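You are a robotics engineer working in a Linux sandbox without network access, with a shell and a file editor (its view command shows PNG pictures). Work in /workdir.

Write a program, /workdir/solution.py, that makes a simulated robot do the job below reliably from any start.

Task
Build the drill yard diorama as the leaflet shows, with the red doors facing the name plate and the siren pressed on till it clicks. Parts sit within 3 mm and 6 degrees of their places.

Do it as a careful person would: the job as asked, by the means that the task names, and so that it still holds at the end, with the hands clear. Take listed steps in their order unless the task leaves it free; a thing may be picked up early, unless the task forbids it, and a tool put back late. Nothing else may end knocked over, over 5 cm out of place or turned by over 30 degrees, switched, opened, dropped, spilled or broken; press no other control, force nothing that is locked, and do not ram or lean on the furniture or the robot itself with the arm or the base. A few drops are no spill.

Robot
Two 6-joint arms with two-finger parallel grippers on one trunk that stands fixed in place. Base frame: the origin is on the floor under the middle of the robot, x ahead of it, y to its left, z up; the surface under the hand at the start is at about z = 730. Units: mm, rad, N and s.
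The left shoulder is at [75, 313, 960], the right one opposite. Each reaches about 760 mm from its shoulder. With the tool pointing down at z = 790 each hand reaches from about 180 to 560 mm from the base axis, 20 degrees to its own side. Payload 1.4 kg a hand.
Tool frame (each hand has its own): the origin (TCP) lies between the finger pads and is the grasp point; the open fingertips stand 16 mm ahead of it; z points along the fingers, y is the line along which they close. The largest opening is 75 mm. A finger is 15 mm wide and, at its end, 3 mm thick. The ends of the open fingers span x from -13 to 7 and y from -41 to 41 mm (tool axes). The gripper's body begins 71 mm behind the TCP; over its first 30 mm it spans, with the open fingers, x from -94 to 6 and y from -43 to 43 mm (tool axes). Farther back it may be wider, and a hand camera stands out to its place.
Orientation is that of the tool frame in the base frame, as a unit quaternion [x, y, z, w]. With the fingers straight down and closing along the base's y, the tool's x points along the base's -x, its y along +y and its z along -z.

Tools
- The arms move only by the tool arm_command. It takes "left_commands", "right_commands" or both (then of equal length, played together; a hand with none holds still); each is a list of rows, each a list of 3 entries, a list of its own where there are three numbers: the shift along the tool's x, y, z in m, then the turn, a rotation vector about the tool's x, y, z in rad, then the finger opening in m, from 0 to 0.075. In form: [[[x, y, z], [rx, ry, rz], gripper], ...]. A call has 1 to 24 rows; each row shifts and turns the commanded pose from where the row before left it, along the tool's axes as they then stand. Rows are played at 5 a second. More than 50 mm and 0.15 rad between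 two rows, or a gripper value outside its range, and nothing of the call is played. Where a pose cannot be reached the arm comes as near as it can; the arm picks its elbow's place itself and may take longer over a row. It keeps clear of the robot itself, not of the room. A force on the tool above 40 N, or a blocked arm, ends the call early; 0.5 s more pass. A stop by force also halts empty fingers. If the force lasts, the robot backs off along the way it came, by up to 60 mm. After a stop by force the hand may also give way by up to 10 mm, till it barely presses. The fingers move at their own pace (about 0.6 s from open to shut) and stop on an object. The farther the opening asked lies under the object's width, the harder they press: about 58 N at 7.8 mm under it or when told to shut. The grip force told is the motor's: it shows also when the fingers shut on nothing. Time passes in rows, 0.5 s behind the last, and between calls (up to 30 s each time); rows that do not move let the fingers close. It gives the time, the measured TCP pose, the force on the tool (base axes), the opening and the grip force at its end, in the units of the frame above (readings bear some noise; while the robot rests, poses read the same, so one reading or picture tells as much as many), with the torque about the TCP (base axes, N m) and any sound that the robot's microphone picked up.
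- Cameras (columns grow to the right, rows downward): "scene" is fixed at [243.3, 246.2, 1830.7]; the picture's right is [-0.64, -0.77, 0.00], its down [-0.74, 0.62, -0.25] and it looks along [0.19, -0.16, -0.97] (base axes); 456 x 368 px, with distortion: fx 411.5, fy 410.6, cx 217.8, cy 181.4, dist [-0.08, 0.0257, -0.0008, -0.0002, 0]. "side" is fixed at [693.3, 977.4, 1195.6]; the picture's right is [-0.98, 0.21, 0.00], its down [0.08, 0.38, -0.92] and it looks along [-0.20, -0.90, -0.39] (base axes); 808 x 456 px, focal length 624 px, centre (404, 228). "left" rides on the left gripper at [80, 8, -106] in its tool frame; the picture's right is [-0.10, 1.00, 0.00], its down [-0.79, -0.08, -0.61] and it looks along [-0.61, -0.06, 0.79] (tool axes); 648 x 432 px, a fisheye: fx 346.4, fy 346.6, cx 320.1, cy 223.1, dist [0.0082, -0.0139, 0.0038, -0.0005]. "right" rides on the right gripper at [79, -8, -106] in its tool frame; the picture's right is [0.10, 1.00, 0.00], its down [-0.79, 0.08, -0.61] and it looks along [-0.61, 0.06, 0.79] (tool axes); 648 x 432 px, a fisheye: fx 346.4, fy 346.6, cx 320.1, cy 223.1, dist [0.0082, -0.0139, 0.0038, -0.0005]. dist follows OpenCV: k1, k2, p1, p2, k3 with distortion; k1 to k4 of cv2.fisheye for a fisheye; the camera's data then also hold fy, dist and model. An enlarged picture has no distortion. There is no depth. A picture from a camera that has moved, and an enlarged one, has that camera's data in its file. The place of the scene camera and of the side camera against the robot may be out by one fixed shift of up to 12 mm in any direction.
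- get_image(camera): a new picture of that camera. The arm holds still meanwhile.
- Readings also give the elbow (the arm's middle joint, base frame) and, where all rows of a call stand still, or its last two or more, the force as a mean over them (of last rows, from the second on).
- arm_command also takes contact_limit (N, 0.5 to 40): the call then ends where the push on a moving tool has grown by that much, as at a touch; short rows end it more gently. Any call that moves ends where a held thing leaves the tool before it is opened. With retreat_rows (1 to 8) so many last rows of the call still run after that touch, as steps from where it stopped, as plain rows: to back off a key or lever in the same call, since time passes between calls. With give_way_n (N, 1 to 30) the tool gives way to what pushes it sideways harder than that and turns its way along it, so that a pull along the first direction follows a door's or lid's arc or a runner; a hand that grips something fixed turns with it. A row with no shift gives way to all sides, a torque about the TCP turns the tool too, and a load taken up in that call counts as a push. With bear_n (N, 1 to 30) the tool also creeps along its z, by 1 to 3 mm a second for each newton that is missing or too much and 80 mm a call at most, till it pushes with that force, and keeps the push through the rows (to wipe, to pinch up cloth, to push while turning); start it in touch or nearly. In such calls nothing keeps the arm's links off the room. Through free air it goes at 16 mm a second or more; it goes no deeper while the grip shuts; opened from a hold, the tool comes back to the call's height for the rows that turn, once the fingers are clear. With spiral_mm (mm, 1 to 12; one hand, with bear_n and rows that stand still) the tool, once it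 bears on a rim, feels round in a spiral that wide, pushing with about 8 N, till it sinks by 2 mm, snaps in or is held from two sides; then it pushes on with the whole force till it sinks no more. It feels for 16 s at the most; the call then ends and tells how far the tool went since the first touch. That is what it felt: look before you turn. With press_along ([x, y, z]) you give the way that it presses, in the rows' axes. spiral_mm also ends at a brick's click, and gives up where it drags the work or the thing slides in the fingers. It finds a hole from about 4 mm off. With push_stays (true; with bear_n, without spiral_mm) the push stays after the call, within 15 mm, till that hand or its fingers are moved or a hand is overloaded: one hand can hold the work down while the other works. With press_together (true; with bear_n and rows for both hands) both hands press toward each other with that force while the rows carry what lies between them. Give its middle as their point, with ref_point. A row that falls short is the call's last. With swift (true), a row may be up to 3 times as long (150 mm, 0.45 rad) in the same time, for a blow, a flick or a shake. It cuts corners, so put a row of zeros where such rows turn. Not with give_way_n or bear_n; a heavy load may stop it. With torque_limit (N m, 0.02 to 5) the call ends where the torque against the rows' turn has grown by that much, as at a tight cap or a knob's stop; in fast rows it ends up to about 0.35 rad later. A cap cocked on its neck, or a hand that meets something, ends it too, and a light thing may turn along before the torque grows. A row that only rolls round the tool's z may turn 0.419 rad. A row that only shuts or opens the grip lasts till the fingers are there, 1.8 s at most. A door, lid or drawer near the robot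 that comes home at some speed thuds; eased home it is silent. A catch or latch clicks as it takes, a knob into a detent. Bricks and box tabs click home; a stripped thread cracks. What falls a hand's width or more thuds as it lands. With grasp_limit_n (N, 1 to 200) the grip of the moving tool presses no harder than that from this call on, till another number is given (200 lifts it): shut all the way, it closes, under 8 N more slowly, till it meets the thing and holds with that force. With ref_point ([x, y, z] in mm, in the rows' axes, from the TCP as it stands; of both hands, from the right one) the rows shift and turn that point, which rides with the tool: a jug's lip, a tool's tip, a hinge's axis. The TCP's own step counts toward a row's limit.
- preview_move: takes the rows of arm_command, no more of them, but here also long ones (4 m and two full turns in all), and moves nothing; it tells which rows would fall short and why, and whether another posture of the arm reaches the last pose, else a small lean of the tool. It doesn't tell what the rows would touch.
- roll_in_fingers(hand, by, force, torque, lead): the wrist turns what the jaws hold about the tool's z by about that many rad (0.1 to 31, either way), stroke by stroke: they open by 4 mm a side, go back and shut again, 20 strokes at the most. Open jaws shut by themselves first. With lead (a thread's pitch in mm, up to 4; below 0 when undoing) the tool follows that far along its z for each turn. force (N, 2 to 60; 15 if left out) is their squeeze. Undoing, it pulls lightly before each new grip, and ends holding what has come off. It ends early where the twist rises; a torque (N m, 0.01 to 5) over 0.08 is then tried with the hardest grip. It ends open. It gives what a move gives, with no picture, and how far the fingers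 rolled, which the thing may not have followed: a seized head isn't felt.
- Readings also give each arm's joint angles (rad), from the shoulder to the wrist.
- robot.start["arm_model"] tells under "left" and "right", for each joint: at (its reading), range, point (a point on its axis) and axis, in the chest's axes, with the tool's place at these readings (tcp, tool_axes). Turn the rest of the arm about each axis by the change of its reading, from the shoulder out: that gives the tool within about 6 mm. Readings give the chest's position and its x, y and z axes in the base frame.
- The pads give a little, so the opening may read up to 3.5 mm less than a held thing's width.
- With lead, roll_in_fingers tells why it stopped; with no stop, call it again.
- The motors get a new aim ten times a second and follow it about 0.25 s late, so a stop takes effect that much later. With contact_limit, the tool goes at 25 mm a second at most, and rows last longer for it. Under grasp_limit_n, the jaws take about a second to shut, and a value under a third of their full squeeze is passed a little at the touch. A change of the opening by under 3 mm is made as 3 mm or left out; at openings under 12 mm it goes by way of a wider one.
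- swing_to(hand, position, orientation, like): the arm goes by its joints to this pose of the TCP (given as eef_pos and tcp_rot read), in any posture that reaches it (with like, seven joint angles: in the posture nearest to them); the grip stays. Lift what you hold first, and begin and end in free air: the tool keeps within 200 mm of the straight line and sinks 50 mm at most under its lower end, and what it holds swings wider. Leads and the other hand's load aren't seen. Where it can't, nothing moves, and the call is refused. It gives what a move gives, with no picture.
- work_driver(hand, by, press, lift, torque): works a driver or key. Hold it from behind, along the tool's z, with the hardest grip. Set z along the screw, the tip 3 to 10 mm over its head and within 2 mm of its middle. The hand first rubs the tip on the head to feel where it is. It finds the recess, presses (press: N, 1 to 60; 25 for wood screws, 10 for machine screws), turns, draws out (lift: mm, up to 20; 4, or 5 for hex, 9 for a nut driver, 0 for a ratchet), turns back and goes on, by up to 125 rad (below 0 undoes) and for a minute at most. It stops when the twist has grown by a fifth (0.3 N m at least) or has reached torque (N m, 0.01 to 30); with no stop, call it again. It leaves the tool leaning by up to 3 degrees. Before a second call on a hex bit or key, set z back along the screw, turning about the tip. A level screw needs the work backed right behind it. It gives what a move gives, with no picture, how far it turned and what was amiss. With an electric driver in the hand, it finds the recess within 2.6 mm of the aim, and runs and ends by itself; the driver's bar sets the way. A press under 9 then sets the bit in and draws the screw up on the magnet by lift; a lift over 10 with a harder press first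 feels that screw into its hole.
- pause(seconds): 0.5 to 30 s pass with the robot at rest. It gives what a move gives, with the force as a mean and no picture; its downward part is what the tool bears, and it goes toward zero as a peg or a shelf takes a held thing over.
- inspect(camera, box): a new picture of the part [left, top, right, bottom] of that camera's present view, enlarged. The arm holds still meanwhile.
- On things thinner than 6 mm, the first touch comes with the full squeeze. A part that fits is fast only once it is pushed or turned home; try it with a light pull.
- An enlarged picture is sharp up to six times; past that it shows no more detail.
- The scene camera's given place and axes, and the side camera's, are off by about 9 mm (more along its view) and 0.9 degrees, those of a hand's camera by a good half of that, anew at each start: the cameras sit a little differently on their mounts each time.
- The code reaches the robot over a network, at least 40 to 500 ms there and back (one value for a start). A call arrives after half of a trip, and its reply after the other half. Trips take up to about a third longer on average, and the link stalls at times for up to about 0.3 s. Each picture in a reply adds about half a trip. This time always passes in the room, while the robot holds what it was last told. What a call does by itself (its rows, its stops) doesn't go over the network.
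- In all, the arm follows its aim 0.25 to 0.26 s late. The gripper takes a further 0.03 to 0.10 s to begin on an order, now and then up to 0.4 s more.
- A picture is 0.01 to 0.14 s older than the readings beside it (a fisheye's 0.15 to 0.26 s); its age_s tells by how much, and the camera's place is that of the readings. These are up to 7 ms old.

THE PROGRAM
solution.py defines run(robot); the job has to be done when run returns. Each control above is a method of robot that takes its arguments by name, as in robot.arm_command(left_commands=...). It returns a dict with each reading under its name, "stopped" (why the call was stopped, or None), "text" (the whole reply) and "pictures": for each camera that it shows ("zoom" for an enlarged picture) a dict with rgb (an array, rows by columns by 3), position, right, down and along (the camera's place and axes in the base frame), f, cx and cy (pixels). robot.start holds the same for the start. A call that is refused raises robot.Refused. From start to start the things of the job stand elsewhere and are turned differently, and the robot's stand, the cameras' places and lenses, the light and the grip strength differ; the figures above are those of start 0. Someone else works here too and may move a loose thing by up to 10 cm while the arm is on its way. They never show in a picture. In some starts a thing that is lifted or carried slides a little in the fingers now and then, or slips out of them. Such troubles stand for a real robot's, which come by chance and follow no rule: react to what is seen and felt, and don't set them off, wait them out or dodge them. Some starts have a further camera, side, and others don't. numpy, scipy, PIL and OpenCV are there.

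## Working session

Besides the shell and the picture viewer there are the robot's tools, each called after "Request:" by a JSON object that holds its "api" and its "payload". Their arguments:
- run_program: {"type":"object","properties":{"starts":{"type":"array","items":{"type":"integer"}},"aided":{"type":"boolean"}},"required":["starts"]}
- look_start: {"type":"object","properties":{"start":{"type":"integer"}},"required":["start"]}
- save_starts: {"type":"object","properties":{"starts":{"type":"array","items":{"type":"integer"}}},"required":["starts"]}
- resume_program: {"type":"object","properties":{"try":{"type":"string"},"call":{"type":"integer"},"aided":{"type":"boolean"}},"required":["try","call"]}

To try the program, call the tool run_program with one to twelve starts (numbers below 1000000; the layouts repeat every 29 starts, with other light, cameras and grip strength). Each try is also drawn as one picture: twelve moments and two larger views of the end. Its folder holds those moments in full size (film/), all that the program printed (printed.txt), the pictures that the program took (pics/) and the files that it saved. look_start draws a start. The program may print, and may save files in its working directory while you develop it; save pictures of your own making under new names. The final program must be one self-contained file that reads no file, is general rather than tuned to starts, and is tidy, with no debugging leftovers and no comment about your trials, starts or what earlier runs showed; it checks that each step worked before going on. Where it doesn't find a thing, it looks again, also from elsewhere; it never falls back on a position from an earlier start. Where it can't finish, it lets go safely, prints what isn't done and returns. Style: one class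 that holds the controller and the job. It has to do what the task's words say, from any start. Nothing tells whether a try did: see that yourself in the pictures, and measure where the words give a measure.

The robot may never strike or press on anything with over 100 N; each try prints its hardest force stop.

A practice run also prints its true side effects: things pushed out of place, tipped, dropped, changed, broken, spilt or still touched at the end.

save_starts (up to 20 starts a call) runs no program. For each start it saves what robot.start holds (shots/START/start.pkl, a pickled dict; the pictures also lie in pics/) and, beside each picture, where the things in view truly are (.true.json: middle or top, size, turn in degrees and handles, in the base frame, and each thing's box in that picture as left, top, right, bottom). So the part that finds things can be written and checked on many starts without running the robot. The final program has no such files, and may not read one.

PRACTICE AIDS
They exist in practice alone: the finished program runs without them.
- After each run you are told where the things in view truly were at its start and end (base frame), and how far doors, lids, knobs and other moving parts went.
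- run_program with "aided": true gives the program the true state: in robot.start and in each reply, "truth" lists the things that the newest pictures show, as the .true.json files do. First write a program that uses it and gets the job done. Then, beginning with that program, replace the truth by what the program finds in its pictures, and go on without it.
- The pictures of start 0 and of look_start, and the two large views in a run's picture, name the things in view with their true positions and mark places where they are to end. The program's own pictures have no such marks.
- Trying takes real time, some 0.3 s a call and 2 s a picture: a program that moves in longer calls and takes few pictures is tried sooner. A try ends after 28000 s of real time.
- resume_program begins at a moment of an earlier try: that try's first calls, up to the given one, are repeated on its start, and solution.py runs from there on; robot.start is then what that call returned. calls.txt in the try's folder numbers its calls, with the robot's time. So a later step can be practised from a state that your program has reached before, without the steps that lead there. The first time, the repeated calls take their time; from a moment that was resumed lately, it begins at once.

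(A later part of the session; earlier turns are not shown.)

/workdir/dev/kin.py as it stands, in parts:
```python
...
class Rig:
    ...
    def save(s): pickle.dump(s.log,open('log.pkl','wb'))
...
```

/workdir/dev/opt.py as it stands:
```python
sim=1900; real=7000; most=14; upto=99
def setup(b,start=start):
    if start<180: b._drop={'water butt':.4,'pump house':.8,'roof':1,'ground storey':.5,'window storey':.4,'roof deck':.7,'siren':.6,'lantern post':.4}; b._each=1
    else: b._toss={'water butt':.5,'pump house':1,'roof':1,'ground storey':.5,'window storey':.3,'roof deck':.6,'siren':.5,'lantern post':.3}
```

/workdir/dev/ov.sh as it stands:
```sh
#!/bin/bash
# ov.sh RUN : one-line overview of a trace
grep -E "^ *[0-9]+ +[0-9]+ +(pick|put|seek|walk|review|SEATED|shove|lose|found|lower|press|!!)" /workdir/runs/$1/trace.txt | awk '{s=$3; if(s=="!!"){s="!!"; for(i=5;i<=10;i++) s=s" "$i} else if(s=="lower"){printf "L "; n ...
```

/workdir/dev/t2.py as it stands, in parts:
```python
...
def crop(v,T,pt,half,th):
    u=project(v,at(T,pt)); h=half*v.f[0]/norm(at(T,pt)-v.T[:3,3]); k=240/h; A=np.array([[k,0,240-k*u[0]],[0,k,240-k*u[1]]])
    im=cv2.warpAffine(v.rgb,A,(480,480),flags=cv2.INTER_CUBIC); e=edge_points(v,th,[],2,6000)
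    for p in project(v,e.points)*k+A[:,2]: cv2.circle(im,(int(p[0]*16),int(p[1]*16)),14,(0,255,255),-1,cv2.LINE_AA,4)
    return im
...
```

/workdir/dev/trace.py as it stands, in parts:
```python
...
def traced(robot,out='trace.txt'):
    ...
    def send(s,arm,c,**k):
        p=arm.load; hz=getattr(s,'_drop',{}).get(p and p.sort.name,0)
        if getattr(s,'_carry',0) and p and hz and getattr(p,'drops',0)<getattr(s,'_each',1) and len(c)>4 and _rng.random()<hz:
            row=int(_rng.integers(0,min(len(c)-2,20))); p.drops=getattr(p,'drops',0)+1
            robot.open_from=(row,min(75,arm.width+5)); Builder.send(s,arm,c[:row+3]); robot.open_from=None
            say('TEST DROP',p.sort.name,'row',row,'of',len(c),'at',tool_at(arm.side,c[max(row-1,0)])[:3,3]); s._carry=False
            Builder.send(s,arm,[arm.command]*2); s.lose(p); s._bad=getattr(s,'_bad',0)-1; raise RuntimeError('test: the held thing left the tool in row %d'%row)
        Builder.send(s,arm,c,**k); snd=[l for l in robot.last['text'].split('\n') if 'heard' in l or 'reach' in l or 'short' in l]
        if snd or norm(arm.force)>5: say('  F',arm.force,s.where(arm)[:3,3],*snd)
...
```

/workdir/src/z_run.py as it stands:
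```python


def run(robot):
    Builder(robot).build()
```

Request:
{"api": "run_program", "payload": {"starts": [170,171,173,174,181,186], "aided": true}}

```text
start 170: the program ran to its end; ended at 407 s after 201 calls; force stops 0; side effects: none; picture: runs/027_start170/film.png
truly, at the start (base frame, mm): tower ground storey middle [333.0, 312.0, 768.0], turned 25.0 degrees; tower window storey middle [634.0, 278.0, 766.0], turned -125.0 degrees; tower window storey middle [473.0, 303.0, 768.0], turned 151.0 degrees; tower roof deck middle [355.0, 471.0, 754.0], turned 63.0 degrees; model pump house middle [440.0, -296.0, 764.0], turned -158.0 degrees; pump house roof middle [464.0, -95.0, 752.0], turned 84.0 degrees; model water butt middle [399.0, -160.0, 758.0], turned 85.0 degrees; model lantern post middle [492.0, -217.0, 787.0], turned -90.0 degrees; model lantern post middle [552.0, -217.0, 787.0], turned -90.0 degrees; model siren middle [349.0, -103.0, 748.0], turned 115.0 degrees; diorama base middle [462.0, 103.0, 750.0], turned -90.0 degrees; diorama project board middle [462.0, 103.0, 739.0], turned -90.0 degrees
truly, at the end (base frame, mm): tower ground storey middle [333.0, 312.0, 768.0], turned 25.0 degrees; tower window storey middle [634.0, 278.0, 766.0], turned -125.0 degrees; tower window storey middle [473.0, 303.0, 768.0], turned 151.0 degrees; tower roof deck middle [355.0, 471.0, 754.0], turned 63.0 degrees; model pump house middle [488.0, 76.0, 781.0], turned -90.0 degrees; pump house roof middle [459.0, -100.0, 751.0], turned -122.0 degrees; model water butt middle [496.0, -1.0, 772.0], turned -2.0 degrees; model lantern post middle [492.0, -217.0, 787.0], turned -90.0 degrees; model lantern post middle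 [552.0, -217.0, 787.0], turned -90.0 degrees; model siren middle [349.0, -103.0, 748.0], turned 115.0 degrees
Setback: the pump house is not where it was
Setback: test: the held thing left the tool in row 6
Setback: test: the held thing left the tool in row 6
Setback: the roof is nowhere to be seen
Setback: the roof is nowhere to be seen
Setback: the roof is nowhere to be seen
Setback: the roof is nowhere to be seen
Setback: the roof is nowhere to be seen
Setback: the roof is nowhere to be seen
Setback: the roof is nowhere to be seen
Setback: the roof is nowhere to be seen
Setback: the roof is nowhere to be seen
Not in place: roof, ground storey, window storey, window storey, roof deck, siren, lantern post, lantern post.
done 2 real 1051 cpu 68 sim 406

start 171: the program ran to its end; ended at 759 s after 446 calls; force stops 0; side effects: none; picture: runs/027_start171/film.png
truly, at the start (base frame, mm): tower ground storey middle [289.0, 288.0, 766.0], turned -93.0 degrees; tower window storey middle [541.0, 506.0, 765.0], turned -150.0 degrees; tower window storey middle [580.0, 103.0, 768.0], turned 18.0 degrees; tower roof deck middle [386.0, 447.0, 754.0], turned 76.0 degrees; model pump house middle [630.0, -166.0, 766.0], turned -113.0 degrees; pump house roof middle [459.0, -134.0, 752.0], turned 151.0 degrees; model water butt middle [308.0, -200.0, 758.0], turned 179.0 degrees; model lantern post middle [492.0, -217.0, 787.0], turned -90.0 degrees; model lantern post middle [552.0, -217.0, 787.0], turned -90.0 degrees; model siren middle [310.0, -64.0, 748.0], turned 34.0 degrees; diorama base middle [462.0, 103.0, 750.0], turned -90.0 degrees; diorama project board middle [462.0, 103.0, 739.0], turned -90.0 degrees
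truly, at the end (base frame, mm): tower ground storey middle [289.0, 288.0, 766.0], turned -93.0 degrees; tower window storey middle [541.0, 506.0, 765.0], turned -150.0 degrees; tower window storey middle [580.0, 103.0, 768.0], turned 18.0 degrees; tower roof deck middle [386.0, 447.0, 754.0], turned 76.0 degrees; model pump house middle [488.0, 75.0, 781.0], turned -90.0 degrees; pump house roof middle [362.0, -57.0, 751.0], turned 138.0 degrees; model water butt middle [496.0, -1.0, 772.0], turned 165.0 degrees; model lantern post middle [492.0, -217.0, 787.0], turned -90.0 degrees; model lantern post middle [552.0, -217.0, 787.0], turned -90.0 degrees; model siren middle [309.0, -64.0, 748.0], turned 33.0 degrees
Setback: test: the held thing left the tool in row 8
Setback: test: the held thing left the tool in row 3
Setback: the right arm does not reach that far
Setback: test: the held thing left the tool in row 10
Setback: the roof is not where it was
Setback: the roof is not where it was
Setback: the roof is not where it was
Setback: the roof is not where it was
Setback: the roof is nowhere to be seen
Setback: the roof is nowhere to be seen
Setback: the roof is nowhere to be seen
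Setback: the roof is nowhere to be seen
Setback: the roof is nowhere to be seen
Not in place: roof, ground storey, window storey, window storey, roof deck, siren, lantern post, lantern post.
done 2 real 2020 cpu 197 sim 758

start 173: the program ran to its end; ended at 1054 s after 528 calls; force stops 0; side effects: none; picture: runs/027_start173/film.png
truly, at the start (base frame, mm): tower ground storey middle [412.0, 303.0, 768.0], turned -90.0 degrees; tower window storey middle [636.0, 338.0, 765.0], turned 177.0 degrees; tower window storey middle [621.0, 181.0, 768.0], turned -126.0 degrees; tower roof deck middle [319.0, 332.0, 754.0], turned -140.0 degrees; model pump house middle [644.0, -36.0, 763.0], turned -85.0 degrees; pump house roof middle [298.0, 12.0, 752.0], turned 106.0 degrees; model water butt middle [382.0, -215.0, 758.0], turned -168.0 degrees; model lantern post middle [492.0, -217.0, 787.0], turned -90.0 degrees; model lantern post middle [552.0, -217.0, 787.0], turned -90.0 degrees; model siren middle [314.0, -111.0, 748.0], turned 69.0 degrees; diorama base middle [462.0, 103.0, 750.0], turned -90.0 degrees; diorama project board middle [462.0, 103.0, 739.0], turned -90.0 degrees
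truly, at the end (base frame, mm): tower ground storey middle [486.0, 175.0, 782.0], turned -90.0 degrees; tower window storey middle [486.0, 174.0, 882.0], turned -90.0 degrees; tower window storey middle [486.0, 174.0, 832.0], turned 180.0 degrees; tower roof deck middle [486.0, 174.0, 918.0], turned -90.0 degrees; model pump house middle [488.0, 75.0, 781.0], turned -90.0 degrees; pump house roof middle [488.0, 74.0, 814.0], turned -90.0 degrees; model water butt middle [496.0, -1.0, 772.0], turned -29.0 degrees; model lantern post middle [416.0, 211.0, 792.0], turned -91.0 degrees; model lantern post middle [783.0, -168.0, 737.0], turned 9.0 degrees; model siren middle [486.0, 174.0, 936.0], turned -49.0 degrees
Setback: test: the held thing left the tool in row 8
Setback: test: the held thing left the tool in row 10
Setback: the pump house is not where it was
Setback: the pump house is not between the fingers
Setback: the left arm was stopped: stopped in row 5 (left hand): the held thing left the tool; the commanded pose is now the measured one
Setback: test: the held thing left the tool in row 0
Setback: test: the held thing left the tool in row 4
Setback: test: the held thing left the tool in row 1
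Setback: test: the held thing left the tool in row 12
Setback: test: the held thing left the tool in row 5
Setback: the lantern post is not where it was
Setback: no hand gets at the lantern post
Setback: no hand gets at the lantern post
Setback: no hand gets at the lantern post
Setback: no hand can take the lantern post to its place
Setback: no hand can take the lantern post to its place
Setback: no hand can take the lantern post to its place
Setback: no hand can take the lantern post to its place
Setback: no hand can take the lantern post to its place
Not in place: lantern post.
done 9 real 3163 cpu 247 sim 1054

start 174: the program ran to its end; ended at 921 s after 456 calls; force stops 0; side effects: none; picture: runs/027_start174/film.png
truly, at the start (base frame, mm): tower ground storey middle [377.0, 228.0, 768.0], turned -3.0 degrees; tower window storey middle [572.0, 283.0, 768.0], turned 165.0 degrees; tower window storey middle [685.0, 310.0, 766.0], turned -157.0 degrees; tower roof deck middle [451.0, 475.0, 754.0], turned -131.0 degrees; model pump house middle [680.0, 145.0, 766.0], turned -108.0 degrees; pump house roof middle [350.0, -110.0, 752.0], turned -128.0 degrees; model water butt middle [408.0, -292.0, 749.0], turned -163.0 degrees; model lantern post middle [542.0, -217.0, 787.0], turned -90.0 degrees; model lantern post middle [602.0, -217.0, 787.0], turned -90.0 degrees; model siren middle [393.0, 14.0, 748.0], turned -132.0 degrees; diorama base middle [512.0, 103.0, 750.0], turned -90.0 degrees; diorama project board middle [512.0, 103.0, 739.0], turned -90.0 degrees
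truly, at the end (base frame, mm): tower ground storey middle [536.0, 175.0, 782.0], turned -90.0 degrees; tower window storey middle [537.0, 175.0, 832.0], turned 90.0 degrees; tower window storey middle [537.0, 175.0, 882.0], turned -180.0 degrees; tower roof deck middle [537.0, 174.0, 918.0], turned -180.0 degrees; model pump house middle [538.0, 75.0, 781.0], turned -90.0 degrees; pump house roof middle [538.0, 75.0, 814.0], turned -90.0 degrees; model water butt middle [546.0, -1.0, 772.0], turned 172.0 degrees; model lantern post middle [659.0, 63.0, 743.0], turned -90.0 degrees; model lantern post middle [602.0, -217.0, 787.0], turned -90.0 degrees; model siren middle [537.0, 174.0, 936.0], turned 46.0 degrees
Setback: the pump house is not where it was
Setback: the pump house is not to be seen in the fingers
Setback: test: the held thing left the tool in row 2
Setback: test: the held thing left the tool in row 3
Setback: test: the held thing left the tool in row 4
Setback: test: the held thing left the tool in row 16
Setback: test: the held thing left the tool in row 5
Setback: test: the held thing left the tool in row 9
Setback: test: the held thing left the tool in row 14
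Setback: no hand gets at the lantern post
Setback: no hand gets at the lantern post
Setback: no hand gets at the lantern post
Setback: no hand gets at the lantern post
Setback: no hand can take the lantern post to its place
Setback: no hand can take the lantern post to its place
Setback: no hand can take the lantern post to its place
Setback: no hand can take the lantern post to its place
Setback: no hand can take the lantern post to its place
Not in place: lantern post, lantern post.
done 8 real 2653 cpu 223 sim 920

start 181: the program ran to its end; ended at 1053 s after 645 calls; force stops 0; side effects: none; picture: runs/027_start181/film.png
truly, at the start (base frame, mm): tower ground storey middle [387.0, 217.0, 768.0], turned 147.0 degrees; tower window storey middle [501.0, 391.0, 768.0], turned 156.0 degrees; tower window storey middle [601.0, 401.0, 768.0], turned 40.0 degrees; tower roof deck middle [409.0, 331.0, 754.0], turned 75.0 degrees; model pump house middle [659.0, -2.0, 767.0], turned -168.0 degrees; pump house roof middle [370.0, -27.0, 752.0], turned 173.0 degrees; model water butt middle [456.0, -316.0, 758.0], turned -107.0 degrees; model lantern post middle [542.0, -267.0, 787.0], turned -90.0 degrees; model lantern post middle [602.0, -267.0, 787.0], turned -90.0 degrees; model siren middle [403.0, -142.0, 748.0], turned -13.0 degrees; diorama base middle [512.0, 53.0, 750.0], turned -90.0 degrees; diorama project board middle [512.0, 53.0, 739.0], turned -90.0 degrees
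truly, at the end (base frame, mm): tower ground storey middle [536.0, 125.0, 782.0], turned -90.0 degrees; tower window storey middle [537.0, 125.0, 832.0], turned 90.0 degrees; tower window storey middle [537.0, 124.0, 882.0], turned 0.0 degrees; tower roof deck middle [536.0, 124.0, 918.0], turned 0.0 degrees; model pump house middle [538.0, 25.0, 781.0], turned -90.0 degrees; pump house roof middle [538.0, 26.0, 814.0], turned -90.0 degrees; model water butt middle [546.0, -50.0, 772.0], turned 138.0 degrees; model lantern post middle [466.0, 161.0, 792.0], turned -60.0 degrees; model lantern post middle [466.0, -55.0, 792.0], turned -105.0 degrees; model siren middle [536.0, 124.0, 936.0], turned -165.0 degrees
Setback: test: tossed
Setback: test: tossed
Setback: the pump house does not go into its place
Setback: the pump house does not go into its place
Setback: test: tossed
Setback: test: tossed
Setback: test: tossed
Setback: the siren is not where it was
The diorama is built.
done 10 real 3746 cpu 220 sim 1053

start 186: the program ran to its end; ended at 317 s after 165 calls; force stops 0; side effects: none; picture: runs/027_start186/film.png
truly, at the start (base frame, mm): tower ground storey middle [308.0, 255.0, 768.0], turned 89.0 degrees; tower window storey middle [543.0, 116.0, 768.0], turned -31.0 degrees; tower window storey middle [520.0, 421.0, 768.0], turned -169.0 degrees; tower roof deck middle [321.0, 370.0, 754.0], turned -59.0 degrees; model pump house middle [542.0, -79.0, 767.0], turned -85.0 degrees; pump house roof middle [243.0, -18.0, 751.0], turned 179.0 degrees; model water butt middle [328.0, -291.0, 758.0], turned -88.0 degrees; model lantern post middle [442.0, -267.0, 787.0], turned -90.0 degrees; model lantern post middle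 [502.0, -267.0, 787.0], turned -90.0 degrees; model siren middle [384.0, -171.0, 748.0], turned 28.0 degrees; diorama base middle [412.0, 53.0, 750.0], turned -90.0 degrees; diorama project board middle [412.0, 53.0, 739.0], turned -90.0 degrees
truly, at the end (base frame, mm): tower ground storey middle [308.0, 255.0, 768.0], turned 89.0 degrees; tower window storey middle [543.0, 116.0, 768.0], turned -31.0 degrees; tower window storey middle [520.0, 421.0, 768.0], turned -169.0 degrees; tower roof deck middle [321.0, 370.0, 754.0], turned -59.0 degrees; model pump house middle [438.0, 25.0, 781.0], turned -90.0 degrees; pump house roof middle [222.0, -3.0, 747.0], turned 169.0 degrees; model water butt middle [446.0, -51.0, 772.0], turned 31.0 degrees; model lantern post middle [442.0, -267.0, 787.0], turned -90.0 degrees; model lantern post middle [502.0, -267.0, 787.0], turned -90.0 degrees; model siren middle [384.0, -171.0, 748.0], turned 28.0 degrees; diorama base middle [412.0, 53.0, 750.0], turned -90.0 degrees
Setback: test: tossed
Setback: test: tossed
Setback: test: tossed
Setback: no hand gets at the roof
Setback: no hand gets at the roof
Setback: no hand gets at the roof
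Setback: no hand gets at the roof
Setback: no hand gets at the roof
Setback: no hand can take the roof to its place
Setback: no hand can take the roof to its place
Setback: no hand can take the roof to its place
Setback: no hand can take the roof to its place
Not in place: roof, ground storey, window storey, window storey, roof deck, siren, lantern post, lantern post.
done 2 real 916 cpu 85 sim 312
```

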